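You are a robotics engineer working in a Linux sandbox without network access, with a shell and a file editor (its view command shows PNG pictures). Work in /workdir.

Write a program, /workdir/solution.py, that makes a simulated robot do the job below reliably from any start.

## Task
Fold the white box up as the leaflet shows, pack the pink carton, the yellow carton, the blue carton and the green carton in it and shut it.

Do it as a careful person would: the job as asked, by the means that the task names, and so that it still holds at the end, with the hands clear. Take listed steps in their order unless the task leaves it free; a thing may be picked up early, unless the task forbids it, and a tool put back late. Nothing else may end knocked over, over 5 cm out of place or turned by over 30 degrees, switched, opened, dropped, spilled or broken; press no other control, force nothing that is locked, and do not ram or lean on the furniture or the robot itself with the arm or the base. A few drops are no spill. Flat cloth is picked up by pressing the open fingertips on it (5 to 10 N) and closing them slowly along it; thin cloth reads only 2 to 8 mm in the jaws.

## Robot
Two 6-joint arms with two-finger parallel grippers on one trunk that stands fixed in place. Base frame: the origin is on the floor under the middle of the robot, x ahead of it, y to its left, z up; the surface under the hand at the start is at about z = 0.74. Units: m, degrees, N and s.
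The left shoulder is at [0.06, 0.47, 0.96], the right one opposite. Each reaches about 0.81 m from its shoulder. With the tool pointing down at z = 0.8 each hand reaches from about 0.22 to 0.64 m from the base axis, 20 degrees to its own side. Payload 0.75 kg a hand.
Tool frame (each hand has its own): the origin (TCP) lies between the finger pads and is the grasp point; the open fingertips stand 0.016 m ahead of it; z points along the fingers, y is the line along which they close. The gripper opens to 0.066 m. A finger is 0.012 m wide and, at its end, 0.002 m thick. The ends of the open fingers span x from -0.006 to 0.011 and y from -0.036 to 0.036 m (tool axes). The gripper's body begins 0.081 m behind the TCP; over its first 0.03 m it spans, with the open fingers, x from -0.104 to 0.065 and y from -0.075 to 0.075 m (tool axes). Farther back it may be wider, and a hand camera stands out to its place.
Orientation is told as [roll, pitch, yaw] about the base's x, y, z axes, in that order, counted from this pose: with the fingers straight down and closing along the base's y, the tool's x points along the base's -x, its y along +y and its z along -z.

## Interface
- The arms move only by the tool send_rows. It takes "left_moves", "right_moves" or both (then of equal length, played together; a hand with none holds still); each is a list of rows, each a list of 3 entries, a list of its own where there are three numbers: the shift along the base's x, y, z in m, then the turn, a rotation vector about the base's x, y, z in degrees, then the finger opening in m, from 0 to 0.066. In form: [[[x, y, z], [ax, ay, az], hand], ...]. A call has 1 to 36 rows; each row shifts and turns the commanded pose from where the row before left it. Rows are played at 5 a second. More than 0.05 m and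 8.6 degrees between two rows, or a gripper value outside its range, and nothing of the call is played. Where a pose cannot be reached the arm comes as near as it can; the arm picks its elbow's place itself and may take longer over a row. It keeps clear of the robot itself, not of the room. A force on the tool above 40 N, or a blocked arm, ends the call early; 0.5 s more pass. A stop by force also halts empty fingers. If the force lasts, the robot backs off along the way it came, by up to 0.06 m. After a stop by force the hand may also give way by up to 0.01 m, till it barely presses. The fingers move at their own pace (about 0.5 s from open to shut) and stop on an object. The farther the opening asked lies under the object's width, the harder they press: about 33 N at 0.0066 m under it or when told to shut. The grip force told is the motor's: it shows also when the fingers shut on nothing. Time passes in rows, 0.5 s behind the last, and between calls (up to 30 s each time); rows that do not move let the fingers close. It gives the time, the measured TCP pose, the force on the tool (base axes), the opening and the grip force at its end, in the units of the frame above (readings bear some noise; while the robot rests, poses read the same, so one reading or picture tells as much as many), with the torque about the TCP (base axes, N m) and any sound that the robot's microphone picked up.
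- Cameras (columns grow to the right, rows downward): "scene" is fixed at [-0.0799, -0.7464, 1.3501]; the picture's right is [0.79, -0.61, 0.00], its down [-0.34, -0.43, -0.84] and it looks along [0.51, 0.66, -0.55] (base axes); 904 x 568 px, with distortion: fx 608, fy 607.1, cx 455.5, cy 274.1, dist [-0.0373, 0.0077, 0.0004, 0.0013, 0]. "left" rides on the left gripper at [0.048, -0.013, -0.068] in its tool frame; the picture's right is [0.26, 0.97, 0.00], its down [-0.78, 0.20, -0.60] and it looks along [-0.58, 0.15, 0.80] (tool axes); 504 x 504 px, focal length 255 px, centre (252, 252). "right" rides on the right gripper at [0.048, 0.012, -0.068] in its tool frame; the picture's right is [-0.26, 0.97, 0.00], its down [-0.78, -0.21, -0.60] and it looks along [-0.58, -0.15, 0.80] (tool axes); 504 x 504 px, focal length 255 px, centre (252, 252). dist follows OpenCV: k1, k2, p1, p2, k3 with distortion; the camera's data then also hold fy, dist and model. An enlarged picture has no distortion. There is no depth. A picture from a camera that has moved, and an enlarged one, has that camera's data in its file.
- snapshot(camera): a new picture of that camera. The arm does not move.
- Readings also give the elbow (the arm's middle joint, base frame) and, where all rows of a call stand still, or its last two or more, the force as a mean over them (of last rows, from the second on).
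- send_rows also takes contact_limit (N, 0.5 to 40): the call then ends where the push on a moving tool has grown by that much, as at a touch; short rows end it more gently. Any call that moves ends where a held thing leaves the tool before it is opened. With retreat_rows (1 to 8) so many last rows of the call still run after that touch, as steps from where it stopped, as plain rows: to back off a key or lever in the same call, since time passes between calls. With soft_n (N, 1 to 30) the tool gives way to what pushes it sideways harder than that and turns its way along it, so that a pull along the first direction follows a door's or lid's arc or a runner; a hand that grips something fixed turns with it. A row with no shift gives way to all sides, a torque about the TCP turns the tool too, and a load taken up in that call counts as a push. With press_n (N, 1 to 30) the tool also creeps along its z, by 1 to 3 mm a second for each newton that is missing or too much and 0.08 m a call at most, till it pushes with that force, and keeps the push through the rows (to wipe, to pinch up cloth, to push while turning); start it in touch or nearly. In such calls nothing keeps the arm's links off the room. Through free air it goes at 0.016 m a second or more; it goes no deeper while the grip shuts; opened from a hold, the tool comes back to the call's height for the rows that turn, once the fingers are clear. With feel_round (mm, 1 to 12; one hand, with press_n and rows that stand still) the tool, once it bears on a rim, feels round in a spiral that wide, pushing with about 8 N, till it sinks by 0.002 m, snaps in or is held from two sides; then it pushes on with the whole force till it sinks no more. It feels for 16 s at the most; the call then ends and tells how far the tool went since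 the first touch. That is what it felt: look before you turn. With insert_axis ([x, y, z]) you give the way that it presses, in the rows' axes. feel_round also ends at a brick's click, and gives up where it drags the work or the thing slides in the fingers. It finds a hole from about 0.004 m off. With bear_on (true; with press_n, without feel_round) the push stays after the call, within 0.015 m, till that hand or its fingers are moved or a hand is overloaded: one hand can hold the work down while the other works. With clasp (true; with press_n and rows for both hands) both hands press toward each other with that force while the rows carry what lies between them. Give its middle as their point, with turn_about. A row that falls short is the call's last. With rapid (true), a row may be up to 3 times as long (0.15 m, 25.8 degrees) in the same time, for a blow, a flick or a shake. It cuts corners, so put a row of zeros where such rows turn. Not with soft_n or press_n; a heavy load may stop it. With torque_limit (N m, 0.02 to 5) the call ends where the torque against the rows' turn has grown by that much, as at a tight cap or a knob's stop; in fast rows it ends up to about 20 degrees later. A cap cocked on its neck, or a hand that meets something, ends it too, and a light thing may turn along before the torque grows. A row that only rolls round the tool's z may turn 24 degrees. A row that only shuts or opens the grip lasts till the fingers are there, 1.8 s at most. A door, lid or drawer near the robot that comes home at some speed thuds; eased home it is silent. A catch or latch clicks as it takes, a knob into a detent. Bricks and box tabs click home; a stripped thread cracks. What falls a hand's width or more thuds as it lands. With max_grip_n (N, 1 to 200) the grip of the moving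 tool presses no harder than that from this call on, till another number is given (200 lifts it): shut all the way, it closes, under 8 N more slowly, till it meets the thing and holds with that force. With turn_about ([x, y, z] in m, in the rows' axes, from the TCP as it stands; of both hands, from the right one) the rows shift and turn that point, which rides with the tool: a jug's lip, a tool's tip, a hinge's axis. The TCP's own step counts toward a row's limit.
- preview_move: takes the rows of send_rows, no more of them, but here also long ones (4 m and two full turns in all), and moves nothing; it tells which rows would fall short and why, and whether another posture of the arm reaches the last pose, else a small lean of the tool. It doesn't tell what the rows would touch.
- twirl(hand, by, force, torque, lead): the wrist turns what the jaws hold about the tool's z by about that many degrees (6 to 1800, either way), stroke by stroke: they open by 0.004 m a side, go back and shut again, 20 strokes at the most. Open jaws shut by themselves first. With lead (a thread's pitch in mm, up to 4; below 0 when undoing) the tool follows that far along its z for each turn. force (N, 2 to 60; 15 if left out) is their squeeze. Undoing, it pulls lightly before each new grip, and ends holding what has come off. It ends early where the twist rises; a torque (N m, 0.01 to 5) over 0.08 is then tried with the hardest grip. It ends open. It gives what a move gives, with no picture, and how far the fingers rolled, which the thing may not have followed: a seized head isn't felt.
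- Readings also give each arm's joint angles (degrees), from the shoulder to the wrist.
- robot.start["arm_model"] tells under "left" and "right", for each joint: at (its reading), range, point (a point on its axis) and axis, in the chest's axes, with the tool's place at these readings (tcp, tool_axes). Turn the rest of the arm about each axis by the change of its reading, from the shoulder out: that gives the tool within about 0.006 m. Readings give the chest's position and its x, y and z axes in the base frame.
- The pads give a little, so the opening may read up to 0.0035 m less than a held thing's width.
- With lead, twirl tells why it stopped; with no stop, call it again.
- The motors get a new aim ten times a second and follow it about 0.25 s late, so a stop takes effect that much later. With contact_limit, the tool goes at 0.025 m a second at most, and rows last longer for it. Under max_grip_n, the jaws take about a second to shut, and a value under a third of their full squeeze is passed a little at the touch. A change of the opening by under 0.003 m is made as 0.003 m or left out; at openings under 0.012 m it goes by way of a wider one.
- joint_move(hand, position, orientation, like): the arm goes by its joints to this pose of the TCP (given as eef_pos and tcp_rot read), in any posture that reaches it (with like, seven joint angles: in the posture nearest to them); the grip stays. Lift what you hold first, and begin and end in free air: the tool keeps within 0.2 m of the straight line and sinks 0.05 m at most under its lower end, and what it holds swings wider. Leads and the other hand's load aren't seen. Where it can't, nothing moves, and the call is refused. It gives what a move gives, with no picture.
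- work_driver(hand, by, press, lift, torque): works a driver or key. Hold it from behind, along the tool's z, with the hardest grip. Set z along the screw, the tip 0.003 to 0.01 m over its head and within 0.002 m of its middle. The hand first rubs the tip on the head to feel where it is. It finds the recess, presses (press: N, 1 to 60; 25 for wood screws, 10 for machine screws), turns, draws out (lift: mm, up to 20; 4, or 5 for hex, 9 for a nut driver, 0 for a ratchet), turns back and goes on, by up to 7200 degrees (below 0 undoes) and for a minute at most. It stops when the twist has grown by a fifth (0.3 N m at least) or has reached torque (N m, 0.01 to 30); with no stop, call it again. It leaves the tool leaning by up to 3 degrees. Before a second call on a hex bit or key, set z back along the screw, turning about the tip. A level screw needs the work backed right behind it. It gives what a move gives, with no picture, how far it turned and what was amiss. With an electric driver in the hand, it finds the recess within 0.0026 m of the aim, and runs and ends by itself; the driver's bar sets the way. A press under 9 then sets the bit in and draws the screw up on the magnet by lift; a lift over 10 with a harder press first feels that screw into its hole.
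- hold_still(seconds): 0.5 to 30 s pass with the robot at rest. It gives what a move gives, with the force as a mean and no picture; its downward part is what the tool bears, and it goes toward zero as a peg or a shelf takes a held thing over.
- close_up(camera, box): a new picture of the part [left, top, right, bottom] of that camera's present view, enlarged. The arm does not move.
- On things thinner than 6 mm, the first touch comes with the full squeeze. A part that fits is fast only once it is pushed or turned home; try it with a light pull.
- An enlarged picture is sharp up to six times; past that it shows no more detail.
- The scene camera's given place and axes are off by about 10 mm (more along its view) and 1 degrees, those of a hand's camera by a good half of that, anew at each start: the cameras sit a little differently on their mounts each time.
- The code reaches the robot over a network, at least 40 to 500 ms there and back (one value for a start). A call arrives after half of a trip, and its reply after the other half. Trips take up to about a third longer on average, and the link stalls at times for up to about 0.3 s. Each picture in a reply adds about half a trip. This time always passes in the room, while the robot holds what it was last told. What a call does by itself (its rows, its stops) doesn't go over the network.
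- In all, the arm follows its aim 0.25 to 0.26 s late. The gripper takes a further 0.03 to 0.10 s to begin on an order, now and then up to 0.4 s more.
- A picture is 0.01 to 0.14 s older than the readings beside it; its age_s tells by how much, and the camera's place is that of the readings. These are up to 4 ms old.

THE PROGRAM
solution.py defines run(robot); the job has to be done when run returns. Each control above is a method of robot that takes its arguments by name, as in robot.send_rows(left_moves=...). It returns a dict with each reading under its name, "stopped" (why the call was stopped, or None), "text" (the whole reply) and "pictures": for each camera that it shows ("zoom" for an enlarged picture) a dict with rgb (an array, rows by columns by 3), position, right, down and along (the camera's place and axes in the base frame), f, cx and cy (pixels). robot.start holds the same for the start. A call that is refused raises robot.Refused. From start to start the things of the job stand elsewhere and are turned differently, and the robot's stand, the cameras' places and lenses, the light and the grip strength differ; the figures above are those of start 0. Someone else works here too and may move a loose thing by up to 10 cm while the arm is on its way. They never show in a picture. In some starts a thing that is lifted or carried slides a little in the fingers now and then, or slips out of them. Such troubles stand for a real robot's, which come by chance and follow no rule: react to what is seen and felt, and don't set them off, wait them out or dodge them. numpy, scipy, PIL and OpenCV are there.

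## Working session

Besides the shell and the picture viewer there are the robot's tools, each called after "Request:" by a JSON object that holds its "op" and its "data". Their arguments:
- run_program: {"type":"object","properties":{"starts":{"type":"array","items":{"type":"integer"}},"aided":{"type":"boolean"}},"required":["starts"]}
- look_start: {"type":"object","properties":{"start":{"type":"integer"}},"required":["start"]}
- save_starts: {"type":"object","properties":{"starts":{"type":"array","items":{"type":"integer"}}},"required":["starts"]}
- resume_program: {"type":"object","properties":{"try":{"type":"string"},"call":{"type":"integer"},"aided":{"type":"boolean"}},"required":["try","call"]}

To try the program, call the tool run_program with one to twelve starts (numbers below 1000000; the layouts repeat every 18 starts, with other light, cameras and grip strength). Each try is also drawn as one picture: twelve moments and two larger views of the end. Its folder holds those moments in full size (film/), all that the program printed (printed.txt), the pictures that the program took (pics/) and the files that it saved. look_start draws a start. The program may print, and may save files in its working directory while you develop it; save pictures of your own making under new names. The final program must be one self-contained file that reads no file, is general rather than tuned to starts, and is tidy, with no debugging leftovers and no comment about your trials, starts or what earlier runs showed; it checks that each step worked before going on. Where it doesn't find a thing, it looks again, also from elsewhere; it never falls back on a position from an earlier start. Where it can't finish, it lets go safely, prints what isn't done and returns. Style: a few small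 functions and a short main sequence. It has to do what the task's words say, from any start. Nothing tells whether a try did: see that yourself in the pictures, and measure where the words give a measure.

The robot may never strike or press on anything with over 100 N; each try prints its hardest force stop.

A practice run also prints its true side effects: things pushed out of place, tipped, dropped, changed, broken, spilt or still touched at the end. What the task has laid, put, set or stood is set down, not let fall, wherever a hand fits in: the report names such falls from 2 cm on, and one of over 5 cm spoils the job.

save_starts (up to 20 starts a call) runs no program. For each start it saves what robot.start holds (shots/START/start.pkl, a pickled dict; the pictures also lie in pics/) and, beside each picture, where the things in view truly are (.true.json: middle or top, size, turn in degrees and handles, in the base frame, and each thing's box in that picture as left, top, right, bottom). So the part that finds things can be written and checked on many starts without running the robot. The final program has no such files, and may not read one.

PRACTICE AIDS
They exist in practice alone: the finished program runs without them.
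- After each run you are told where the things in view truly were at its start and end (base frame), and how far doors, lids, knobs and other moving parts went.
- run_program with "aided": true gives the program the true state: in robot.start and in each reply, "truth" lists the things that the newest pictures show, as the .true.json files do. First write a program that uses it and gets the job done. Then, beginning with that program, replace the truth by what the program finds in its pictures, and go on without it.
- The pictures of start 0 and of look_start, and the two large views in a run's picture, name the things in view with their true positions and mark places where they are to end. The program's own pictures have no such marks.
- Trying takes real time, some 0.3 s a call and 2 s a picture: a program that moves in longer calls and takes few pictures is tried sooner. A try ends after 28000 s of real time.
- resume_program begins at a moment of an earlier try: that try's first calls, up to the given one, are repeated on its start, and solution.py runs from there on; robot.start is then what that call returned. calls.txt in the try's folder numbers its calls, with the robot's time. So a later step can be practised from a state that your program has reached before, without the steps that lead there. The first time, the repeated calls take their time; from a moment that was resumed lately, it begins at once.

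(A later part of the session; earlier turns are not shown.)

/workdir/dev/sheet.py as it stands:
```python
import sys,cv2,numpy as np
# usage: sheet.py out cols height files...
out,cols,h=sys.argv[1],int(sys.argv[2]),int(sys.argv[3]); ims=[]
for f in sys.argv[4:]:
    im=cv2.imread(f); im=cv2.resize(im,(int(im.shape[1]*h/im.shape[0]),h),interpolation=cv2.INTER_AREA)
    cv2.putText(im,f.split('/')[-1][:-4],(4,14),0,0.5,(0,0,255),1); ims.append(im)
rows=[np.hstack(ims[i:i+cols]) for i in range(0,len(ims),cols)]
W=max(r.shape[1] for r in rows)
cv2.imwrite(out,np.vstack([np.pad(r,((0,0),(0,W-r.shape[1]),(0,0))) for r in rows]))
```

```bash
cd /workdir && cat src/e_pack.py src/f_lid.py src/g_main.py; echo ------; cat dev/devtools.py; echo -----; cat dev/x.py; cat dev/go.sh; cat dev/b2.py
```

```text
# ---------------------------------------------------------------- the cartons

CARTON_SIZE = 56, 38, 22
CORNERS = np.array(list(product((-0.5, 0.5), repeat=3)))
COMPASS = heading(np.arange(0, 360, 12))
SPOTS = {'pink': (-40, 36), 'yellow': (40, 36), 'blue': (-40, -30), 'green': (40, -30)}
Carton = namedtuple('Carton', 'centre yaw size misfit')


def fit_carton(camera, outline, table):
    """The carton whose outline in the picture best encloses this one, of which glare may have taken a part."""
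    extents, choices = (outline @ COMPASS).max(0) + 0.4, []
    ray = camera.R @ (*(outline.mean(0) - camera.centre) / camera.f, 1)
    if ray[2] > -0.25:
        return None
    middle = camera.eye + ray * (table + 20 - camera.eye[2]) / ray[2]
    for turns, yaw in product(range(3), (0, 60, 120)):
        height = CARTON_SIZE[2 - turns]
        size, z = np.array([*(length for length in CARTON_SIZE if length != height), height]), table + 6 + height / 2

        def misses(v):
            corners = pixels(camera, (*v[:2], z) + CORNERS * size @ turn(Z * -v[2]))
            spare = ((corners @ COMPASS).max(0) - extents) * np.linalg.norm(middle - camera.eye) / camera.f
            return np.where(spare > 1, 1 + (spare - 1) / 3, spare)

        fit = least_squares(misses, [*middle[:2], yaw], loss='soft_l1')
        choices.append(Carton(np.array([*fit.x[:2], z]), fit.x[2], size, np.sqrt(np.mean(fit.fun ** 2)) + 0.5 * bool(turns)))
    return min(choices, key=lambda carton: carton.misfit)


def see_carton(cell, view, colour):
    """The carton of this colour in a picture, or None."""
    camera, mask = view.camera(cell.x), np.uint8(carton_colours(view.rgb)[colour] & view.mount.clear)
    mask = cv2.morphologyEx(mask, cv2.MORPH_OPEN, np.ones((3, 3)))
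    count, labels, stats, _ = cv2.connectedComponentsWithStats(cv2.dilate(mask, np.ones((9, 9))))
    cartons = [fit_carton(camera, np.argwhere(mask * (labels == i))[:, ::-1], cell.x[CENTRE][2])
               for i in range(1, count) if stats[i, cv2.CC_STAT_AREA] > 400]
    near = [c for c in cartons if c and c.misfit < 6 and np.linalg.norm(c.centre - SHOULDER['left']) < 900]
    return min(near, key=lambda carton: carton.misfit, default=None)


def look_for_carton(cell, colour, point, height):
    """Point the left hand's camera at this place, and tell what it shows of a carton."""
    way = atan2(*(point - SHOULDER['left'])[1::-1])
    poses = [Pose(point + Z * height - level(way) * back, leaning_toward(way + spin, lean), OPEN)
             for back, lean in ((10, 0), (40, 12), (80, 24), (130, 36), (200, 40)) for spin in (0, 50, -50)]
    cell.travel(cell.left, max(poses, key=lambda pose: min(cell.room(cell.left, pose), 10)))
    view = cell.view(cell.left)
    for each in SPOTS:
        cell.cartons[each] = see_carton(cell, view, each) or cell.cartons.get(each)
    return see_carton(cell, view, colour)


def find_carton(cell, colour):
    """Look for a carton where it was last seen, then all over the table, and measure it from close by."""
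    lookouts = [np.array([x, y, cell.x[CENTRE][2]]) for x, y in
                ((450, 220), (560, 140), (330, 230), (600, 300), (400, 40), (480, 360), (350, -100), (480, -80))]
    for point in [None] + lookouts:
        carton = cell.cartons.get(colour) if point is None else look_for_carton(cell, colour, point, 230)
        for height in (120, 150, 100):
            carton = carton and look_for_carton(cell, colour, carton.centre, height)
            log('carton', colour, carton)
            if carton and carton.misfit < 1.8:
                return carton
    raise Failed(f'the {colour} carton is not to be seen')


def carton_grip(cell, carton):
    """How to hold a carton across its width: leaning as it will be set down, or as much more as the reach asks."""
    point = carton.centre + Z * (carton.size[2] / 2 - 14)
    choices = [(Pose(point - level(way) * (lean - 12) / 2.5, leaning_toward(way, lean), carton.size[1] + 20), way, lean)
               for lean, skew in ((22, 0), (30, 0), (30, 12), (30, -12), (38, 0), (38, 15), (38, -15), (44, 15), (44, -15))
               for way in (carton.yaw + skew, carton.yaw + skew + 180)]
    return max(choices, key=lambda choice: min(cell.room(cell.left, choice[0]._replace(p=choice[0].p + Z * 25)), 6))


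def in_box(cell, colour, rise=0.0, gap=0):
    return Pose(cell.at(SPOTS[colour][0], SPOTS[colour][1] - 4, 12 + rise), leaning_toward(cell.x[YAW] + 90, 22), gap)


def is_packed(cell, carton):
    x, y, z = (carton.centre - cell.at(0, 0)) @ turn(Z * cell.x[YAW])
    return abs(x) < 66 and -48 < y < 54 and z + carton.size[2] / 2 < 48


def move_carton(cell, colour):
    """Take a carton from where it lies and set it down in its corner of the box."""
    arm, carton = cell.left, find_carton(cell, colour)
    if is_packed(cell, carton):
        return
    (grip, _, lean), width = carton_grip(cell, carton), carton.size[1]
    cell.travel(arm, grip._replace(p=grip.p + Z * 35))
    cell.move(arm, [grip], shift=12)
    cell.move(arm, [grip._replace(gap=0)], max_grip_n=6)
    ctrace(cell, colour, 'grip')
    rise = (CARTON_SIZE[0] / 2 + 10) * sin(lean - 22) + carton.size[2] - 22
    if (abs(arm.opening - width) < 7 and cell.move(arm, [grip._replace(p=grip.p + Z * 30, gap=0)], shift=10, carrying=True)
            and cell.travel(arm, in_box(cell, colour, 62 + rise), 20 + rise, carrying=True) and arm.opening > width - 7):
        cell.move(arm, [in_box(cell, colour, rise)], shift=10)
        cell.cartons[colour] = carton._replace(centre=cell.at(*SPOTS[colour], 14))
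        ctrace(cell, colour, 'down')
    pose = arm.goal()._replace(gap=width + 11)
    cell.move(arm, [pose, pose, pose._replace(p=pose.p + Z * 60)], shift=15, max_grip_n=200)
    find_carton(cell, colour)


def pack(cell, colour):
    def stroke():
        make_room(cell, lambda: {0: [(cell.left, in_box(cell, each, 0, OPEN)) for each in SPOTS]}, 'back wall')
        cell.park(cell.right)
        move_carton(cell, colour)

    cell.repeat(stroke, lambda: cell.cartons.get(colour) and is_packed(cell, cell.cartons[colour]), 5,
                f'the {colour} carton is not in the box')


# ---------------------------------------------------------------- the lid

LID_HINGE, LID, LID_SHUT = np.array([-3, 55.0]), 152.2, 84


def on_wall_top(cell, rise=0.0, press=0.0):
    """The left hand's open fingertips on the front wall, the hand leaning out of the lid's way."""
    return Pose(cell.at(58, -77.5, 60.5 + rise), turn(cell.way(45, 0)) @ pointing_down(cell.way(1, 0)), 44, -Z * press)


def on_flap(cell, side, angle, gap, reach=26):
    """The right hand holding the lid's flap, with the lid at this angle from the table."""
    slope = cell.angle('lid flap') + angle * 1.1
    place = 205 * heading(angle) + reach * heading(slope) + (0, HALF_CARD)
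    return Section(cell, cell.right, (0, 81.5), (0, 1), side).pose(MIDDLE, *place, 90 - slope, gap)


def behind_lid(cell, angle, reach, lean):
    y, z = reach * heading(angle) + 4 * heading(angle - 90)
    return Pose(cell.at(45 - angle, 81.5 + y, HALF_CARD + z), leaning_out(cell, -lean), 0)


def on_lid(slope, reach):
    """A point of the lid's outer face, in the section through its crease."""
    return LID_HINGE + reach * heading(slope) + HALF_CARD * heading(slope + 90)


def lid_section(cell):
    return Section(cell, cell.right, (-45, 81.5), (0, -1), 1)


def pushing(cell, slope, reach, lean, gap):
    return lid_section(cell).pose(INNER, *on_lid(slope, reach), lean, gap)


def hooking(cell, slope, flap, reach):
    """One fingertip on the lid at this slope, the other on its flap at this angle."""
    x, z = (LID_HINGE + LID * heading(slope) + 29 * heading(slope - flap) + HALF_CARD * heading(slope - flap + 90)
            - on_lid(slope, reach))
    return pushing(cell, slope, reach, atan2(-z, x), min(OPEN, np.hypot(x, z)))


def lid_plans(cell):
    closing = (cell.right, behind_lid(cell, 4, 245, 40), behind_lid(cell, 90, 160, 55), pushing(cell, 90, 110, -55, 0),
               pushing(cell, 45, 110, -52, OPEN), hooking(cell, 29, 112, 98), hooking(cell, 12, 112, 95))
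    return {side: [(cell.left, on_wall_top(cell, 0, 20)), closing,
                   (cell.right, *(on_flap(cell, side, angle, 36) for angle in (0, 25, 50)))] for side in (1, -1)}


def pin_wall_top(cell):
    cell.travel(cell.left, on_wall_top(cell)._replace(p=cell.at(40, -130, 130), gap=OPEN))
    cell.look(cell.left, 12, 4, least=0.42)
    cell.move(cell.left, [on_wall_top(cell, rise) for rise in (30, 7)])
    cell.left.trim()
    cell.move(cell.left, [on_wall_top(cell, 0, press) for press in (2, 20)])
    log('pin', cell.left.force, cell.left.pose().p - on_wall_top(cell, 0).p)


def lift_lid(cell, side):
    """Lift the lid by its flap, so that it stays high enough for the fingers to pass under its end."""
    arm = cell.right
    cell.travel(arm, on_flap(cell, side, 0, OPEN, 75))
    cell.confirm(arm)
    cell.move(arm, [on_flap(cell, side, 0, 36, reach) for reach in (60, 26)], shift=15)
    cell.move(arm, [on_flap(cell, side, 0, 0)], max_grip_n=10)
    cell.move(arm, [on_flap(cell, side, angle, 0) for angle in range(10, 51, 10)], shift=14)
    peek(cell, lid_section(cell), 'lifted')
    cell.wait(1)
    if arm.opening < 0.8:
        raise Failed('the lid is not in the hand')
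    cell.move(arm, [on_flap(cell, side, angle, 0) for angle in (40, 30, 18)], shift=14)
    cell.move(arm, [on_flap(cell, side, 18, 36, reach) for reach in (26, 26, 65)], shift=15, max_grip_n=200)
    cell.expect('back wall', 14, 5)
    peek(cell, lid_section(cell), 'let go')


def raise_lid(cell):
    """Push the lid and the back wall upright from behind, with the fingers shut."""
    cell.travel(cell.right, behind_lid(cell, 4, 245, 40), 80)
    cell.move(cell.right, [behind_lid(cell, *pose) for pose in (
        (4, 188, 40), (25, 188, 40), (45, 183, 42), (65, 174, 48), (80, 162, 55), (90, 160, 55))], shift=14)
    cell.expect('back wall', 52, 10)
    peek(cell, lid_section(cell), 'raised')


def tuck_flap(cell):
    """Lower the lid under one fingertip, while the other bends the flap in, till its edge is behind the front wall."""
    arm, free = cell.right, cell.angle('lid flap')
    cell.expect('lid', 45, 15)
    cell.move(arm, [pushing(cell, slope, 110, -55, 0) for slope in (90, 75, 60, 45)], shift=12)
    cell.move(arm, [pushing(cell, 45, 110, -52, OPEN)], shift=4, max_grip_n=200)
    cell.move(arm, [hooking(cell, 42, free - 15, 110), hooking(cell, 38, free + 5, 110)], shift=5, angle=4)
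    for pose in ((34, 100, 104), (29, 112, 98), (24, 116, 95), (19, 118, 95), (15, 116, 95), (12, 112, 95)):
        arm.trim()
        cell.move(arm, [hooking(cell, *pose)], shift=5, angle=4)
        peek(cell, lid_section(cell), 'h%d/%d' % pose[:2])
    cell.move(arm, [pushing(cell, 11, 95, 5, OPEN), pushing(cell, 10, 95, -15, OPEN)], shift=5)
    cell.move(arm, [pushing(cell, slope, 100, -15, OPEN) for slope in (6, 2, 0)], shift=5)
    peek(cell, lid_section(cell), 'shut')


def check_lid(cell):
    """Look whether the lid is shut; if it isn't seen to be, it has sprung open."""
    sprung = {name: cell.angle(name) for name in ('back wall', 'lid', 'lid flap', 'left lid wing', 'right lid wing')}
    for name in sprung:
        cell.expect(name, 90, 3)
    try:
        cell.inspect((0, 0), crease=Crease('lid', 60, 96))
        if cell.angle('lid') > LID_SHUT:
            return
    except Failed:
        print('The lid is not seen to be shut.')
    for name, angle in sprung.items():
        cell.expect(name, angle, 10)


def shut_lid(cell):
    side = make_room(cell, lambda: lid_plans(cell), 'back wall')
    cell.park(cell.right)
    pin_wall_top(cell)
    if cell.angle('back wall') < 9:
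        lift_lid(cell, side)
    raise_lid(cell)
    tuck_flap(cell)
    cell.move(cell.left, [on_wall_top(cell), on_wall_top(cell, 8), on_wall_top(cell)._replace(p=cell.at(58, -200, 150))])
    cell.wait(3)
    cell.move(cell.right, [lid_section(cell).pose(INNER, 95, z, -15, OPEN) for z in (65, 130)], shift=10)
    cell.park(cell.left)
    check_lid(cell)


# ---------------------------------------------------------------- the job

def far_first(cell, part):
    return sorted((f'{side} {part}' for side in ('left', 'right')), key=lambda name: -cell.at(*PANELS[name].crease)[0])


def fold_walls(cell):
    for name in far_first(cell, 'side'):
        fold_flap(cell, name, 81, 95, limit=146)
        cell.repeat(lambda: turn_box_round(cell), lambda: abs(wrap(cell.x[YAW] - 180)) < 45, 8, 'the box is not turned')
    for name in far_first(cell, 'front ear') + far_first(cell, 'back ear'):
        fold_ear(cell, name)
    fold_flap(cell, 'inner wall', 56, 68)
    cell.repeat(lambda: raise_front_wall(cell), lambda: cell.angle('front wall') > 40, 4,
                'the front wall is not raised', 'front wall')
    cell.repeat(lambda: lock_front_wall(cell), lambda: cell.angle('front wall') > 84, 4,
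                'the front wall is not locked', 'front wall')


def fold_lid(cell):
    for name in far_first(cell, 'lid wing'):
        fold_flap(cell, name, 92, 103)
    fold_flap(cell, 'lid flap', 64, 78)


def run(robot):
    cell = Cell(robot)
    try:
        survey(cell)
        fold_walls(cell)
        fold_lid(cell)
        for colour in SPOTS:
            pack(cell, colour)
        cell.repeat(lambda: shut_lid(cell), lambda: cell.angle('lid') > LID_SHUT, 5, 'the lid is not shut', 'back wall')
    except Failed as trouble:
        print(f'Not done: {trouble}.')
    cell.hands_off()
------


# ======== development only
import pickle, builtins, time
np.set_printoptions(precision=1, suppress=True, linewidth=170)
_log=open('log.txt','w')
def log(*a):
    builtins.print(*a,file=_log); _log.flush()
def print(*a): log('PRINT',*a); builtins.print(*a)
TRUTH={}
def note(r):
    for t in r.get('truth',[]) or []: TRUTH[t['name'].replace('white box ','')]=t
def short(n): return ''.join(w[0] for w in n.split())
def true_angles(r=None):
    T={t['name'].replace('white box ',''):t for t in (r or {}).get('truth',[]) or []} if r else TRUTH
    return ' '.join('%s=%.1f'%(short(k),t['now']) for k,t in sorted(T.items()) if 'now' in t and abs(t['now'])>0.15)
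def save(c):
    d={k:v for k,v in c.__dict__.items() if k in ('x','covariance','obstacles','table_edge','clicks','bad_places')}; d['cartons']={k:v and tuple(v) for k,v in c.cartons.items()}
    with open('states.pkl','ab') as f: pickle.dump((c.reply['clock'],d,{h:(tuple(m.camera),zlib.compress(np.packbits(m.clear)),m.misfit) for h,m in c.mounts.items()},[{k:(tuple(v) if k=='last' else v) for k,v in a.__dict__.items()} for a in c.arms]),f)
import zlib
_move,_look,_init,_recover,_view=Cell.move,Cell.look,Cell.__init__,Cell.recover,Cell.view
def _i(c,robot):
    _init(c,robot); note(robot.start)
    if 'SAVED' in globals():
        _,d,m,arms=SAVED; c.__dict__.update(d); c.cartons={k:v and Carton(*v) for k,v in c.cartons.items()}
        c.mounts={h:Mount(Camera(*v[0]),np.unpackbits(np.frombuffer(zlib.decompress(v[1]),np.uint8) if isinstance(v[1],bytes) else v[1]).reshape(504,504)>0,v[2]) for h,v in m.items()}
        for a,d in zip(c.arms,arms): a.__dict__.update(d); a.last=Pose(*a.last)
def _r(c,arm):
    log('   STOP t%.0f'%c.reply['clock'],(c.reply['stopped'] or '')[:75],[v for k,v in c.reply.items() if 'out of reach' in k],arm.hand[0],arm.pose().p,arm.force)
    _recover(c,arm)
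def _m(c,arm,poses,*a,**k):
    ok=_move(c,arm,poses,*a,**k); note(c.reply)
    s=[(k,v) for k,v in c.reply.items() if ('sound' in k or 'heard' in k or k!='text' and isinstance(v,str) and 'click' in v) and v]
    if s: log('   SOUND t%.0f'%c.reply['clock'],s)
    save(c); return ok
NLOOK=[0]; GOT={}
def _v(c,arm,picture=None):
    GOT.clear()
    if not picture: GOT.update(c.robot.snapshot(camera=arm.hand)); picture=GOT['pictures'][arm.hand]; c.reply['clock']=GOT.get('clock',c.reply['clock'])
    else: GOT.update(c.robot.start)
    note(GOT); NLOOK[0]+=1; view=_view(c,arm,picture)
    c.dump=dict(x=c.x.copy(),cov=c.covariance.copy(),hand=arm.hand,q=view.q,png=cv2.imencode('.png',view.rgb)[1],mount=(tuple(view.mount.camera),np.packbits(view.mount.clear),view.mount.misfit),other=tuple(c.other(arm).pose()),a=(),k={},truth=GOT.get('truth'),edge=c.table_edge)
    pickle.dump(c.dump,open('look%03d.pkl'%NLOOK[0],'wb'))
    return view
def _l(c,arm,*a,**k):
    ok=_look(c,arm,*a,**k); k.pop('picture',None)
    view,x,exp,found=c.sight,c.fit.x,c.fit.expected,c.fit.found; t=TRUTH.get('white box')
    err='err %s %.0f'%(x[18:20]-np.array(t['centre'][:2])*1e3,wrap(x[YAW]-t['yaw'])) if t and any(u['name']=='white box' for u in GOT.get('truth') or []) else ''
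    log('look%d'%NLOOK[0],arm.hand[0],'t%.0f'%c.reply['clock'],'ok' if ok else 'FAIL','%.2f/%d'%(c.fit.share,len(exp)),x[18:22],err,'|',' '.join('%s=%.0f'%(short(n),v) for n,v in zip(NAMES[1:],x[ANGLES]) if abs(v)>1),'| true',true_angles(GOT))
    im=view.rgb[...,::-1].copy(); cam=view.camera(x); uv=pixels(cam,rim_points(*place_panels(x[CENTRE],x[YAW],x[ANGLES]),slice(None)))
    for i in exp: cv2.circle(im,tuple(np.int32(uv[i]+.5).tolist()),1,(0,200,0) if i in found else (0,0,255),-1)
    cv2.imwrite('look%03d.jpg'%NLOOK[0],im)
    c.dump.update(a=tuple(tuple(v) if isinstance(v,tuple) else v for v in a),k={n:tuple(v) if isinstance(v,tuple) else v for n,v in k.items()},after=x)
    pickle.dump(c.dump,open('look%03d.pkl'%NLOOK[0],'wb'))
    save(c); return ok
Cell.move,Cell.look,Cell.__init__,Cell.recover,Cell.view=_m,_l,_i,_r,_v
def _wrap(name,before,after=None):
    f=globals()[name]
    def g(c,*a,**k):
        log(name.upper(),'t%.0f'%c.reply['clock'],before(c,*a)); r=f(c,*a,**k)
        return r
    globals()[name]=g
_wrap('slide_box',lambda c,g,p:'%s -> %s %s'%(c.x[PLACE],p,'drag'*int(g.press.any())))
for _n in ('fold_flap','fold_ear','pack'): _wrap(_n,lambda c,n,*a:n)
for _n in ('raise_front_wall','lock_front_wall','shut_lid'): _wrap(_n,lambda c,*a:'')
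_room=make_room
def make_room(c,plans,crease):
    key=_room(c,plans,crease); r=room_at(c,c.x[PLACE][None],plans()[key])[0]; k=card_room(c,c.x[PLACE][None],c.sweep(crease))[0]
    if min(r,k)<4: log('   TIGHT',key,'%.0f %.0f'%(r,k))
    return key
def trace(c,S,tag,name):
    if name in('wall top','inner wall'): name='wall top,inner wall'
    a=S.arm
    log('%-6s t%.0f'%(tag,c.reply['clock']),S.point[::-1][abs(S.point[0])<60] if tag[0]=='P' else '',S.side if tag[0]=='P' else '','o',S.tip(1),'i',S.tip(-1),'l %.1f'%S.lean(),'F',np.array([a.force@S.out,a.force@S.axis,a.force[2]]).round().astype(int),'g %.1f/%.0f'%(a.opening,a.grip))
def scene(c,box=None):
    if 'truth' not in c.robot.start: return ''
    r=c.robot.close_up(camera='scene',box=box) if box else c.robot.snapshot(camera='scene'); note(r); t=TRUTH['white box']
    return '%s %s %s'%(true_angles(r),(np.array(t['centre'])*1e3).round().astype(int),t['yaw'])
def etrace(c,a,name,pose):
    p,R=a.pose()[:2]
    log('ear t%.0f'%c.reply['clock'],'err',p-pose.p,turn_vector(R@pose.R.T),'F',a.force,c.left.force[2],'g %.1f/%.0f'%(a.opening,a.grip),scene(c))
NP=[0]
def peek(c,S,tag,box=None):
    a=S.arm; NP[0]+=1
    log('%-6s t%.0f'%(tag,c.reply['clock']),'o',S.tip(1),'i',S.tip(-1),'l %.0f'%S.lean(),'F',np.array([a.force@S.out,a.force@S.axis,a.force[2]]).round().astype(int),'g %.0f/%.0f'%(a.opening,a.grip),scene(c,box) if not tag[0].isdigit() or NP[0]%4==0 else '')
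def ctrace(c,colour,tag):
    a=c.left; scene(c); t=TRUTH.get(colour+' carton')
    log(tag,'t%.0f'%c.reply['clock'],a.pose().p,a.pose().p-a.goal().p,a.force,'g %.1f/%.0f'%(a.opening,a.grip),t and (np.array(t['centre'])*1e3,t['yaw']))
-----
_tuck=tuck_flap; NT=[0]
def tuck_flap(cell):
    NT[0]+=1
    t=[t for t in cell.robot.start.get('truth',[]) if t['name']=='white box']
    if NT[0]>1 or not t or round(t[0]['yaw']) not in (-177,158): return _tuck(cell)
    arm=cell.right; cell.expect('lid',45,15); log('SABOTAGE')
    cell.move(arm, [pushing(cell, slope, 110, -55, 0) for slope in (90, 75, 60, 45)], shift=12)
    cell.move(arm, [pushing(cell, slope, 100, -15, 0) for slope in (30,20,14)], shift=5)
    peek(cell, lid_section(cell), 'sab')
#!/bin/bash
cd /workdir; cat dev/xc.py dev/x.py > dev/xx.py; python3 dev/b2.py dev/xx.py "$@"
"""b2.py exp.py [run clock] : solution.py = src/*.py + devtools + exp (+ saved state)"""
import sys,pickle,glob
src=''.join(open(f).read() for f in sorted(glob.glob('/workdir/src/*.py')))
if sys.argv[1]!='final':
    src+=open('/workdir/dev/devtools.py').read()
    if len(sys.argv)>2:
        d=glob.glob('/workdir/runs/%03d_*'%int(sys.argv[2].split(':')[0])+(sys.argv[2].split(':')[1] if ':' in sys.argv[2] else ''))[0]; t=float(sys.argv[3]); f=open(d+'/states.pkl','rb'); S=[]
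        try:
            while True: S.append(pickle.load(f))
        except EOFError: pass
        st=min(S[::-1],key=lambda x:abs(x[0]-t))
        import zlib,base64
        src+='import zlib,base64\nSAVED=pickle.loads(zlib.decompress(base64.b64decode(%r)))\n'%base64.b64encode(zlib.compress(pickle.dumps(st)))
        calls=[l.split() for l in open(d+'/calls.txt')]
        print(d.split('/')[-1],'clock',st[0],'call',min(calls,key=lambda l:abs(float(l[1])-st[0]))[:4])
    src+=open(sys.argv[1]).read()
compile(src,'solution.py','exec')
open('/workdir/solution.py','w').write(src)
```

```bash
cd /workdir && ls runs | tail -8; grep -n "" runs/080_start9/log.txt | tail -50 | cut -c1-260
```

```text
079_start15
079_start5
079_start7
079_start9
080_start15
080_start16
080_start5
080_start9
205:carton yellow None
206:carton yellow None
207:carton yellow None
208:carton yellow None
209:carton yellow None
210:carton yellow None
211:carton yellow None
212:carton yellow Carton(centre=array([304.3, -98.5, 757.5]), yaw=np.float64(108.28464951600677), size=array([56, 38, 22]), misfit=np.float64(1.3610816866142101))
213:PACK t1137 blue
214:carton blue Carton(centre=array([399.8, 241.3, 757.5]), yaw=np.float64(110.59932635362178), size=array([56, 38, 22]), misfit=np.float64(0.7515767441310668))
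215:grip t1151 [401.5 238.8 753.3] [ 0.2  1.2 -1.2] [0.1 0.1 4.2] g 37.5/6 (array([394., 243., 760.]), 111.0)
216:down t1161 [359.   -7.  753.1] [-0.8 -1.   0.6] [ 1.4 -0.1  0.5] g 37.3/6 (array([355.,  -8., 760.]), -71.0)
217:carton blue Carton(centre=array([361. , -10.2, 757.5]), yaw=np.float64(109.75927516494667), size=array([56, 38, 22]), misfit=np.float64(1.1874434815343438))
218:PACK t1166 green
219:carton green Carton(centre=array([316.8, 260.1, 757.5]), yaw=np.float64(120.96867151712492), size=array([56, 38, 22]), misfit=np.float64(0.7881577832569024))
220:grip t1176 [313.3 266.6 752.8] [-1.4  3.1 -1.7] [-0.7  0.8  3.4] g 37.5/4 (array([312., 262., 760.]), 121.0)
221:down t1183 [282.8 -33.5 754.9] [-1.1 -1.9  2.4] [-0.4  0.4  1.1] g 37.5/4 (array([281., -41., 762.]), 108.0)
222:carton green Carton(centre=array([286.5, -43. , 757.5]), yaw=np.float64(107.94360053132577), size=array([56, 38, 22]), misfit=np.float64(1.019304012724888))
223:SHUT_LID t1187 
224:SLIDE_BOX t1187 [332.7 -51.  198.6] -> [ 330. -110.  180.] 
225:look105 r t1198 ok 0.71/65 [332.7 -50.7 740.5 198.7] err [ 3.7 -1.7] -0 | fw=90 wt=89 iw=92 lf=68 ls=87 lfe=90 lbe=86 llw=97 rs=88 rfe=90 rbe=86 rlw=96 | true fw=89.5 iw=92.2 lbe=85.6 lfe=89.6 ls=89.0 rbe=86.1 rfe=89.6 rs=89.0 wt=87.0
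226:look106 r t1208 ok 0.79/164 [ 331.6 -108.4  740.5  180.1] err [ 2.6 -1.4] -1 | fw=90 wt=89 iw=92 lf=68 ls=88 lfe=90 lbe=86 llw=97 rs=88 rfe=90 rbe=86 rlw=96 | true iw=92.2 lbe=85.6 lfe=89.6 llw=97.8 ls=89.1 rbe=86.1 wt=87.0
227:look107 l t1220 ok 0.86/105 [ 331.1 -109.8  740.4  180.1] err [ 2.1 -2.8] -1 | fw=89 wt=88 iw=92 lf=68 ls=88 lfe=90 lbe=86 llw=97 rs=88 rfe=90 rbe=86 rlw=96 | true fw=89.5 iw=92.2 lfe=89.6 llw=97.8 ls=89.1 lf=68.4 rlw=95.3 rs=89.0 wt=87.0
228:pin [-1.3  3.9 15.7] [-3.3  2.6 -2.8]
229:look108 r t1224 ok 0.79/57 [ 330.7 -109.1  740.4  180.1] err [ 1.7 -2.1] -1 | fw=89 wt=89 iw=92 lf=67 ls=88 lfe=90 lbe=86 llw=97 rs=88 rfe=90 rbe=86 rlw=96 | true fw=90.5 iw=92.2 llw=97.8 ls=89.1 lf=68.4 rbe=86.1 rlw=95.3 rs=89.0 wt=87.0
230:lifted t1232 o [-116.3  179.7] i [-118.3  180.9] l 31 F [-3  3 -1] g 2/12 fw=90.4 iw=92.2 llw=97.8 ls=89.1 l=13.3 lf=67.7 rbe=86.1 rlw=95.3 rs=89.0 wt=87.0 [ 330 -107  742] -179.0
231:let go t1238 o [-179.9  130.8] i [-216.1  128.6] l -3 F [ 0  0 -2] g 36/0 fw=90.3 iw=92.3 llw=97.8 ls=89.1 l=-0.7 lf=67.7 rbe=86.1 rlw=95.3 rs=89.0 wt=87.0 [ 330 -108  741] -179.0
232:raised t1250 o [ -4.3 161.2] i [ -4.3 161.2] l -43 F [-2  2  1] g 0/18 bw=83.1 fw=90.4 iw=92.3 lbe=89.1 llw=97.8 l=10.3 lf=67.7 rlw=95.3 rs=89.1 wt=86.9 [ 330 -108  742] -179.0
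233:h34/100 t1262 o [140.  117.3] i [ 85.5 116.8] l -0 F [-2  2  1] g 54/1 fw=90.4 iw=92.3 lbe=89.5 llw=97.7 ls=89.1 l=57.3 lf=95.0 rlw=95.3 rs=89.1 wt=86.9 [ 330 -108  741] -179.0
234:h29/112 t1264 o [137.5 101.4] i [ 83.2 105. ] l 4 F [-2  2  1] g 54/1 fw=90.4 iw=92.3 lbe=89.2 llw=97.6 ls=89.1 l=66.5 lf=104.1 rlw=95.1 rs=89.1 wt=86.9 [ 330 -108  741] -179.0
235:h24/116 t1265 o [140.   90.7] i [85.7 97.5] l 7 F [0 2 4] g 55/2 fw=90.4 iw=92.3 lbe=89.2 llw=97.3 ls=89.1 l=70.3 lf=106.6 rlw=94.6 rs=89.1 wt=86.9 [ 330 -108  741] -179.0
236:h19/118 t1267 o [139.2  76.1] i [88.3 87.5] l 13 F [0 3 3] g 52/2 fw=90.4 iw=92.3 lbe=89.3 llw=96.9 ls=89.1 l=75.2 lf=115.3 rlw=94.2 rs=89.1 wt=86.9 [ 330 -108  741] -179.0
237:h15/116 t1268 o [140.8  66.1] i [90.8 81. ] l 17 F [0 1 1] g 52/2 fw=90.4 iw=92.3 lbe=89.3 llw=96.7 ls=89.1 l=78.7 lf=116.0 rlw=94.1 rs=89.1 wt=86.9 [ 330 -108  741] -179.0
238:h12/112 t1270 o [142.9  57.3] i [90.1 75.7] l 19 F [-1  3  3] g 56/1 fw=90.3 iw=92.3 lbe=89.4 llw=96.6 ls=89.1 l=81.2 lf=112.7 rlw=94.0 rs=89.1 wt=86.9 [ 330 -108  741] -179.0
239:shut   t1273 o [154.9  69.6] i [90.9 53.5] l -14 F [0 0 3] g 66/0 fw=90.3 iw=92.3 lbe=90.7 llw=96.5 ls=89.5 l=92.0 lf=88.3 rlw=94.0 rs=89.5 wt=86.9 [ 330 -108  741] -179.0
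240:look109 r t1291 FAIL 0.60/189 [ 334.3 -108.6  740.4  181.4] err [ 4.3 -0.6] 0 | fw=89 wt=88 iw=92 bw=90 l=81 lf=90 ls=88 lfe=90 lbe=86 llw=90 rs=90 rfe=90 rbe=86 rlw=90 | true bw=89.4 fw=89.5 iw=92.3 l=93.1 lf=87.0 rbe=89.6 rfe=89.6 rlw=94.0 rs=89.5 wt=86.
241:look110 r t1294 FAIL 0.60/198 [ 334.3 -109.1  740.4  181.2] err [ 4.3 -1.1] 0 | fw=89 wt=89 iw=92 bw=91 l=68 lf=90 ls=88 lfe=90 lbe=86 llw=90 rs=90 rfe=90 rbe=86 rlw=90 | true bw=89.4 fw=89.5 iw=92.3 l=93.1 lf=87.0 rbe=89.6 rlw=94.0 rs=89.5 wt=86.9
242:look111 r t1298 ok 0.69/264 [ 334.1 -109.7  740.4  180.8] err [ 4.1 -1.7] -0 | fw=90 wt=89 iw=92 bw=90 l=21 lf=90 ls=88 lfe=90 lbe=86 llw=90 rs=90 rfe=90 rbe=86 rlw=90 | true bw=89.4 fw=89.5 iw=92.3 lbe=89.6 l=93.1 rbe=89.6 rlw=94.0 rs=89.5 wt=86.9
243:SHUT_LID t1298 
244:look112 l t1309 ok 0.82/94 [ 334.1 -110.3  740.4  180.2]  | fw=89 wt=89 iw=92 bw=52 l=45 lf=67 ls=91 lfe=90 lbe=86 llw=97 rs=91 rfe=90 rbe=86 rlw=96 | true bw=89.4 fw=89.5 iw=92.3 llw=96.5 ls=89.5 l=93.1 rlw=94.0 rs=89.5 wt=86.9
245:pin [-2.   4.5 14.4] [-0.6  2.8 -3.5]
246:raised t1324 o [ -2.6 161. ] i [ -2.6 161. ] l -43 F [-1  2  0] g 0/15 bw=87.7 fw=90.5 iw=92.4 llw=96.5 ls=89.5 l=92.6 rlw=94.0 rs=89.5 wt=86.8 [ 330 -108  741] -179.0
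247:h34/100 t1337 o [137.1 115.8] i [ 84.2 115.9] l 0 F [-3  3 -1] g 53/0 bw=87.6 fw=90.5 iw=92.4 llw=96.5 ls=89.5 l=92.5 rlw=94.0 rs=89.5 wt=86.8 [ 330 -108  741] -179.0
248:h29/112 t1339 o [135.4 100.3] i [ 82.6 103.6] l 4 F [-3  3 -1] g 53/0 bw=87.6 fw=90.5 iw=92.4 llw=96.5 ls=89.5 l=92.5 rlw=94.0 rs=89.5 wt=86.8 [ 330 -108  741] -179.0
249:h24/116 t1340 o [136.6  87.4] i [84.2 94.4] l 8 F [-4  2  0] g 53/0 bw=87.6 fw=90.5 iw=92.4 llw=96.5 ls=89.5 l=92.5 rlw=94.0 rs=89.5 wt=86.8 [ 330 -108  741] -179.0
250:h19/118 t1342 o [138.   76.4] i [86.4 88. ] l 13 F [-4  3  0] g 53/0 bw=87.6 fw=90.5 iw=92.4 llw=96.5 ls=89.5 l=92.5 rlw=94.0 rs=89.5 wt=86.8 [ 330 -108  741] -179.0
251:h15/116 t1343 o [139.8  66.1] i [89.1 81.3] l 17 F [-5  3  0] g 53/0 bw=87.6 fw=90.5 iw=92.4 llw=96.5 ls=89.5 l=92.5 rlw=94.0 rs=89.5 wt=86.8 [ 330 -108  741] -179.0
252:h12/112 t1344 o [141.8  58.2] i [88.9 76.2] l 19 F [-5  3  0] g 56/0 bw=87.6 fw=90.5 iw=92.4 llw=96.5 ls=89.5 l=92.5 rlw=94.0 rs=89.5 wt=86.8 [ 330 -108  741] -179.0
253:shut   t1348 o [160.5  73.3] i [96.9 56.6] l -15 F [1 0 1] g 66/0 bw=87.7 fw=90.5 iw=92.4 llw=96.5 ls=89.5 l=93.9 rlw=94.0 rs=89.5 wt=86.8 [ 330 -108  741] -179.0
254:look113 r t1366 ok 0.84/189 [ 334.4 -110.7  740.4  181.1]  | fw=89 wt=90 iw=92 bw=88 l=95 lf=90 ls=93 lfe=90 lbe=86 llw=90 rs=91 rfe=90 rbe=86 rlw=90 | true bw=87.7 fw=89.5 iw=92.5 llw=96.5 ls=89.5 l=93.8 rlw=94.0 rs=89.5 wt=86.8
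```

```bash
cd /workdir && grep -n "" runs/080_start5/log.txt | sed -n '/PACK/,$p' | cut -c1-220 | head -90
```

```text
182:PACK t1098 pink
183:SLIDE_BOX t1098 [377.9 -79.5 186. ] -> [360. -50. 196.] 
184:look87 r t1108 ok 0.82/234 [376.6 -78.1 740.6 186.2] err [ 0.6 -5.1] -1 | fw=91 wt=88 iw=92 lf=69 ls=89 lfe=90 lbe=87 llw=93 rs=88 rfe=90 rbe=82 rlw=99 | true fw=89.5 iw=91.3 lbe=86.0 lfe=89.6 llw=93.2 ls=89.2 rbe=83
185:look88 r t1119 ok 0.90/201 [357.5 -50.3 740.5 196.8] err [ 0.5 -5.3] -1 | fw=89 wt=88 iw=92 lf=70 ls=89 lfe=90 lbe=87 llw=93 rs=89 rfe=90 rbe=85 rlw=99 | true fw=89.5 iw=91.3 lbe=86.0 lfe=89.6 ls=89.4 rbe=83.7 rlw=99
186:carton pink None
187:carton pink None
188:carton pink None
189:carton pink Carton(centre=array([536.4,  79.5, 757.5]), yaw=np.float64(-11.273381384056988), size=array([56, 38, 22]), misfit=np.float64(0.4170315003292989))
190:grip t1137 [530.4  81.3 751. ] [-2.1  1.  -3.6] [-1.6  1.5  0.2] g 37.3/6 (array([533.,  89., 760.]), -11.0)
191:down t1144 [402.4 -69.6 752.6] [-2.6 -0.3  0. ] [-0.3  0.4  0.4] g 37.3/6 (array([404., -69., 761.]), -73.0)
192:carton pink Carton(centre=array([403.8, -73.9, 757.5]), yaw=np.float64(105.73476159397202), size=array([56, 38, 22]), misfit=np.float64(0.6076853920957377))
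193:PACK t1148 yellow
194:carton yellow Carton(centre=array([604.5, 131.1, 757.5]), yaw=np.float64(-20.663471727771796), size=array([56, 38, 22]), misfit=np.float64(0.9508899293888567))
195:grip t1158 [599.  131.2 752.2] [-1.8 -1.3 -2.3] [-0.8  0.6  3.3] g 37.3/6 (array([597., 140., 760.]), -20.0)
196:down t1165 [327.7 -94.4 753.5] [-0.7 -1.9  1. ] [ 1.  -1.2  0.7] g 37.3/5 (array([329., -92., 759.]), -73.0)
197:carton yellow None
198:carton yellow None
199:carton yellow None
200:carton yellow None
201:carton yellow None
202:carton yellow None
203:carton yellow None
204:carton yellow None
205:carton yellow None
206:carton yellow None
207:carton yellow None
208:carton yellow None
209:carton yellow None
210:carton yellow None
211:carton yellow None
212:carton yellow None
213:carton yellow None
214:carton yellow None
215:carton yellow None
216:carton yellow None
217:carton yellow None
218:carton yellow None
219:carton yellow None
220:carton yellow None
221:carton yellow None
222:carton yellow None
223:carton yellow None
224:PRINT Trying again: the yellow carton is not to be seen.
225:look103 r t1207 ok 0.67/279 [358.3 -51.2 740.5 196.6] err [ 1.3 -6.2] -1 | fw=90 wt=88 iw=92 lf=70 ls=90 lfe=90 lbe=87 llw=93 rs=88 rfe=90 rbe=85 rlw=99 | true fw=89.5 iw=91.3 lbe=86.0 ls=89.4 rbe=83.7 rfe=89.6 rlw=9
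226:PACK t1207 blue
227:carton blue Carton(centre=array([574.7, 210.4, 757.5]), yaw=np.float64(161.618766743682), size=array([56, 38, 22]), misfit=np.float64(0.891980191170739))
228:grip t1220 [568.7 210.4 753. ] [-2.3 -1.3 -1.5] [-0.8  0.2  3.1] g 37.3/6 (array([566., 219., 760.]), -18.0)
229:down t1226 [386.   -8.  751.6] [-0.8 -0.9 -0.9] [-0.6  0.4  0.3] g 37.3/7 (array([386.,  -6., 757.]), -73.0)
230:carton blue Carton(centre=array([387.3, -11.9, 757.5]), yaw=np.float64(107.36626940212453), size=array([56, 38, 22]), misfit=np.float64(1.1145592513186633))
231:PACK t1231 green
232:carton green Carton(centre=array([641.4, 262.5, 757.5]), yaw=np.float64(-7.578375138417479), size=array([56, 38, 22]), misfit=np.float64(0.8075237488045723))
233:grip t1241 [636.6 262.8 752.6] [-0.8 -0.2 -1.9] [0.2 0.2 2.7] g 37.3/6 (array([632., 273., 760.]), -8.0)
234:down t1249 [308.9 -28.7 750.5] [-1.3  1.3 -2. ] [-0.4 -0.7  1.5] g 37.3/6 (array([309., -27., 756.]), -73.0)
235:carton green Carton(centre=array([310.2, -31.3, 757.5]), yaw=np.float64(106.14363616099543), size=array([56, 38, 22]), misfit=np.float64(1.4241328159772484))
236:SHUT_LID t1253 
237:SLIDE_BOX t1253 [358.3 -51.2 196.6] -> [ 380. -140.  172.] 
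238:look108 r t1264 ok 0.73/43 [359.2 -50.5 740.5 196.7] err [ 3.2 -5.5] -1 | fw=90 wt=88 iw=92 lf=70 ls=89 lfe=90 lbe=87 llw=93 rs=88 rfe=90 rbe=85 rlw=99 | true fw=89.5 iw=91.3 lbe=86.0 lfe=89.6 ls=89.4 rbe=83.7 rfe=89
239:look109 r t1274 ok 0.79/182 [ 382.3 -140.9  740.5  172.1] err [ 0.3 -4.9] -1 | fw=91 wt=88 iw=92 lf=70 ls=89 lfe=90 lbe=86 llw=93 rs=88 rfe=90 rbe=84 rlw=99 | true iw=91.3 lbe=86.0 llw=93.1 ls=89.1 rbe=83.7 rlw=99.3 
240:look110 l t1285 ok 0.73/98 [ 380.2 -143.2  740.5  172.1] err [-1.8 -7.2] -1 | fw=89 wt=88 iw=92 lf=70 ls=88 lfe=90 lbe=86 llw=93 rs=88 rfe=90 rbe=84 rlw=99 | true fw=89.5 iw=91.3 lfe=89.6 ls=89.1 lf=70.0 rfe=89.6 rlw
241:pin [-3.2  6.8 18.5] [-2.   0.3 -1.9]
242:look111 r t1290 ok 0.84/44 [ 383.  -142.2  740.5  172.2] err [ 0.  -5.2] -1 | fw=89 wt=88 iw=92 lf=69 ls=88 lfe=90 lbe=86 llw=92 rs=88 rfe=90 rbe=84 rlw=99 | true fw=90.5 iw=91.4 llw=93.1 ls=89.1 lf=70.0 rbe=83.7 rlw
243:lifted t1299 o [-114.1  180.9] i [-116.   182.2] l 33 F [-1  2 -2] g 2/11 fw=90.5 iw=91.4 llw=93.1 ls=89.1 l=12.8 lf=68.1 rbe=85.6 rlw=99.3 rs=89.1 wt=87.8 [ 383 -137  742] 173.0
244:let go t1306 o [-177.9  131. ] i [-214.2  130. ] l -2 F [ 0  2 -2] g 36/0 fw=90.4 iw=91.4 llw=93.1 ls=89.1 l=-0.6 lf=69.8 rbe=85.6 rlw=99.3 rs=89.1 wt=87.8 [ 383 -138  741] 173.0
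245:raised t1318 o [ -4.6 161.6] i [ -4.6 161.6] l -43 F [-1  2  0] g 0/19 bw=83.4 fw=90.5 lbe=89.1 llw=93.1 ls=89.1 l=10.2 lf=69.8 rbe=89.1 rs=89.2 wt=87.8 [ 384 -138  742] 173.0
246:h34/100 t1331 o [140.1 117.3] i [ 86.2 117.1] l -0 F [-2  2  1] g 54/1 fw=90.5 iw=91.4 lbe=89.5 llw=93.1 ls=89.1 l=57.3 lf=93.9 rlw=99.3 rs=89.2 wt=87.8 [ 384 -138  741] 173.0
247:h29/112 t1332 o [138.3 102.6] i [ 84.5 105.7] l 3 F [-1  1  0] g 54/1 fw=90.5 iw=91.4 lbe=89.2 llw=93.0 ls=89.1 l=66.7 lf=100.1 rlw=99.1 rs=89.2 wt=87.8 [ 384 -138  741] 173.0
248:h24/116 t1334 o [137.8  89.8] i [84.1 96.5] l 7 F [0 2 2] g 54/2 fw=90.4 iw=91.4 lbe=89.3 llw=92.6 ls=89.1 l=70.3 lf=108.8 rlw=98.9 rs=89.2 wt=87.8 [ 384 -138  741] 173.0
249:h19/118 t1336 o [139.6  75.4] i [86.8 87.3] l 13 F [-1  3  2] g 54/1 fw=90.4 iw=91.4 lbe=89.3 llw=92.2 ls=89.1 l=75.1 lf=112.6 rlw=98.5 rs=89.2 wt=87.8 [ 384 -138  741] 173.0
250:h15/116 t1337 o [141.  65.] i [89.1 80.4] l 17 F [-1  2  2] g 54/1 fw=90.4 iw=91.4 lbe=89.3 llw=92.2 ls=89.1 l=78.6 lf=112.6 rlw=98.3 rs=89.2 wt=87.8 [ 384 -138  741] 173.0
251:h12/112 t1338 o [141.6  57.7] i [90.5 75.8] l 20 F [-2  3  1] g 54/2 bw=86.6 fw=90.4 lbe=89.4 llw=92.2 ls=89.1 l=81.1 lf=112.4 rlw=98.2 rs=89.2 wt=87.8 [ 384 -138  741] 173.0
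252:shut   t1343 o [154.7  69.1] i [90.8 53.2] l -14 F [-1  1  4] g 66/0 fw=90.3 iw=91.4 lbe=91.6 llw=92.2 ls=89.5 l=92.5 lf=87.7 rlw=98.2 rs=89.5 wt=87.8 [ 383 -139  741] 173.0
253:look112 r t1361 FAIL 0.65/197 [ 382.6 -145.1  740.5  172.2] err [ 0.6 -6.1] -1 | fw=89 wt=88 iw=92 bw=89 l=63 lf=90 ls=88 lfe=90 lbe=86 llw=90 rs=91 rfe=90 rbe=84 rlw=90 | true bw=87.7 fw=89.5 iw=91.5 lbe=89.5 ls=89.
254:look113 r t1364 ok 0.74/205 [ 382.3 -145.8  740.4  172.1] err [ 0.3 -6.8] -1 | fw=89 wt=88 iw=92 bw=89 l=94 lf=90 ls=92 lfe=90 lbe=86 llw=90 rs=91 rfe=90 rbe=84 rlw=90 | true bw=87.7 fw=89.5 iw=91.5 lbe=89.5 l=93.9 r
```

```bash
cd /workdir && python3 dev/sheet.py pics/s.png 3 504 runs/080_start9/look109.jpg runs/080_start9/look110.jpg runs/080_start9/look111.jpg runs/080_start9/look113.jpg runs/080_start5/look112.jpg runs/080_start5/look113.jpg; ls runs/080_start5/pics | tail -40; ls runs/080_start5/*.pkl | tail -30
```

```text
666_left.json
666_left.png
670_scene.json
670_scene.png
674_scene.json
674_scene.png
677_left.json
677_left.png
680_right.json
680_right.png
686_right.json
686_right.png
689_left.json
689_left.png
693_right.json
693_right.png
697_scene.json
697_scene.png
701_scene.json
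701_scene.png
704_scene.json
704_scene.png
709_scene.json
709_scene.png
711_scene.json
711_scene.png
713_scene.json
713_scene.png
715_scene.json
715_scene.png
717_scene.json
717_scene.png
719_scene.json
719_scene.png
722_scene.json
722_scene.png
728_right.json
728_right.png
730_right.json
730_right.png
runs/080_start5/look085.pkl
runs/080_start5/look086.pkl
runs/080_start5/look087.pkl
runs/080_start5/look088.pkl
runs/080_start5/look089.pkl
runs/080_start5/look090.pkl
runs/080_start5/look091.pkl
runs/080_start5/look092.pkl
runs/080_start5/look093.pkl
runs/080_start5/look094.pkl
runs/080_start5/look095.pkl
runs/080_start5/look096.pkl
runs/080_start5/look097.pkl
runs/080_start5/look098.pkl
runs/080_start5/look099.pkl
runs/080_start5/look100.pkl
runs/080_start5/look101.pkl
runs/080_start5/look102.pkl
runs/080_start5/look103.pkl
runs/080_start5/look104.pkl
runs/080_start5/look105.pkl
runs/080_start5/look106.pkl
runs/080_start5/look107.pkl
runs/080_start5/look108.pkl
runs/080_start5/look109.pkl
runs/080_start5/look110.pkl
runs/080_start5/look111.pkl
runs/080_start5/look112.pkl
runs/080_start5/look113.pkl
runs/080_start5/states.pkl
```

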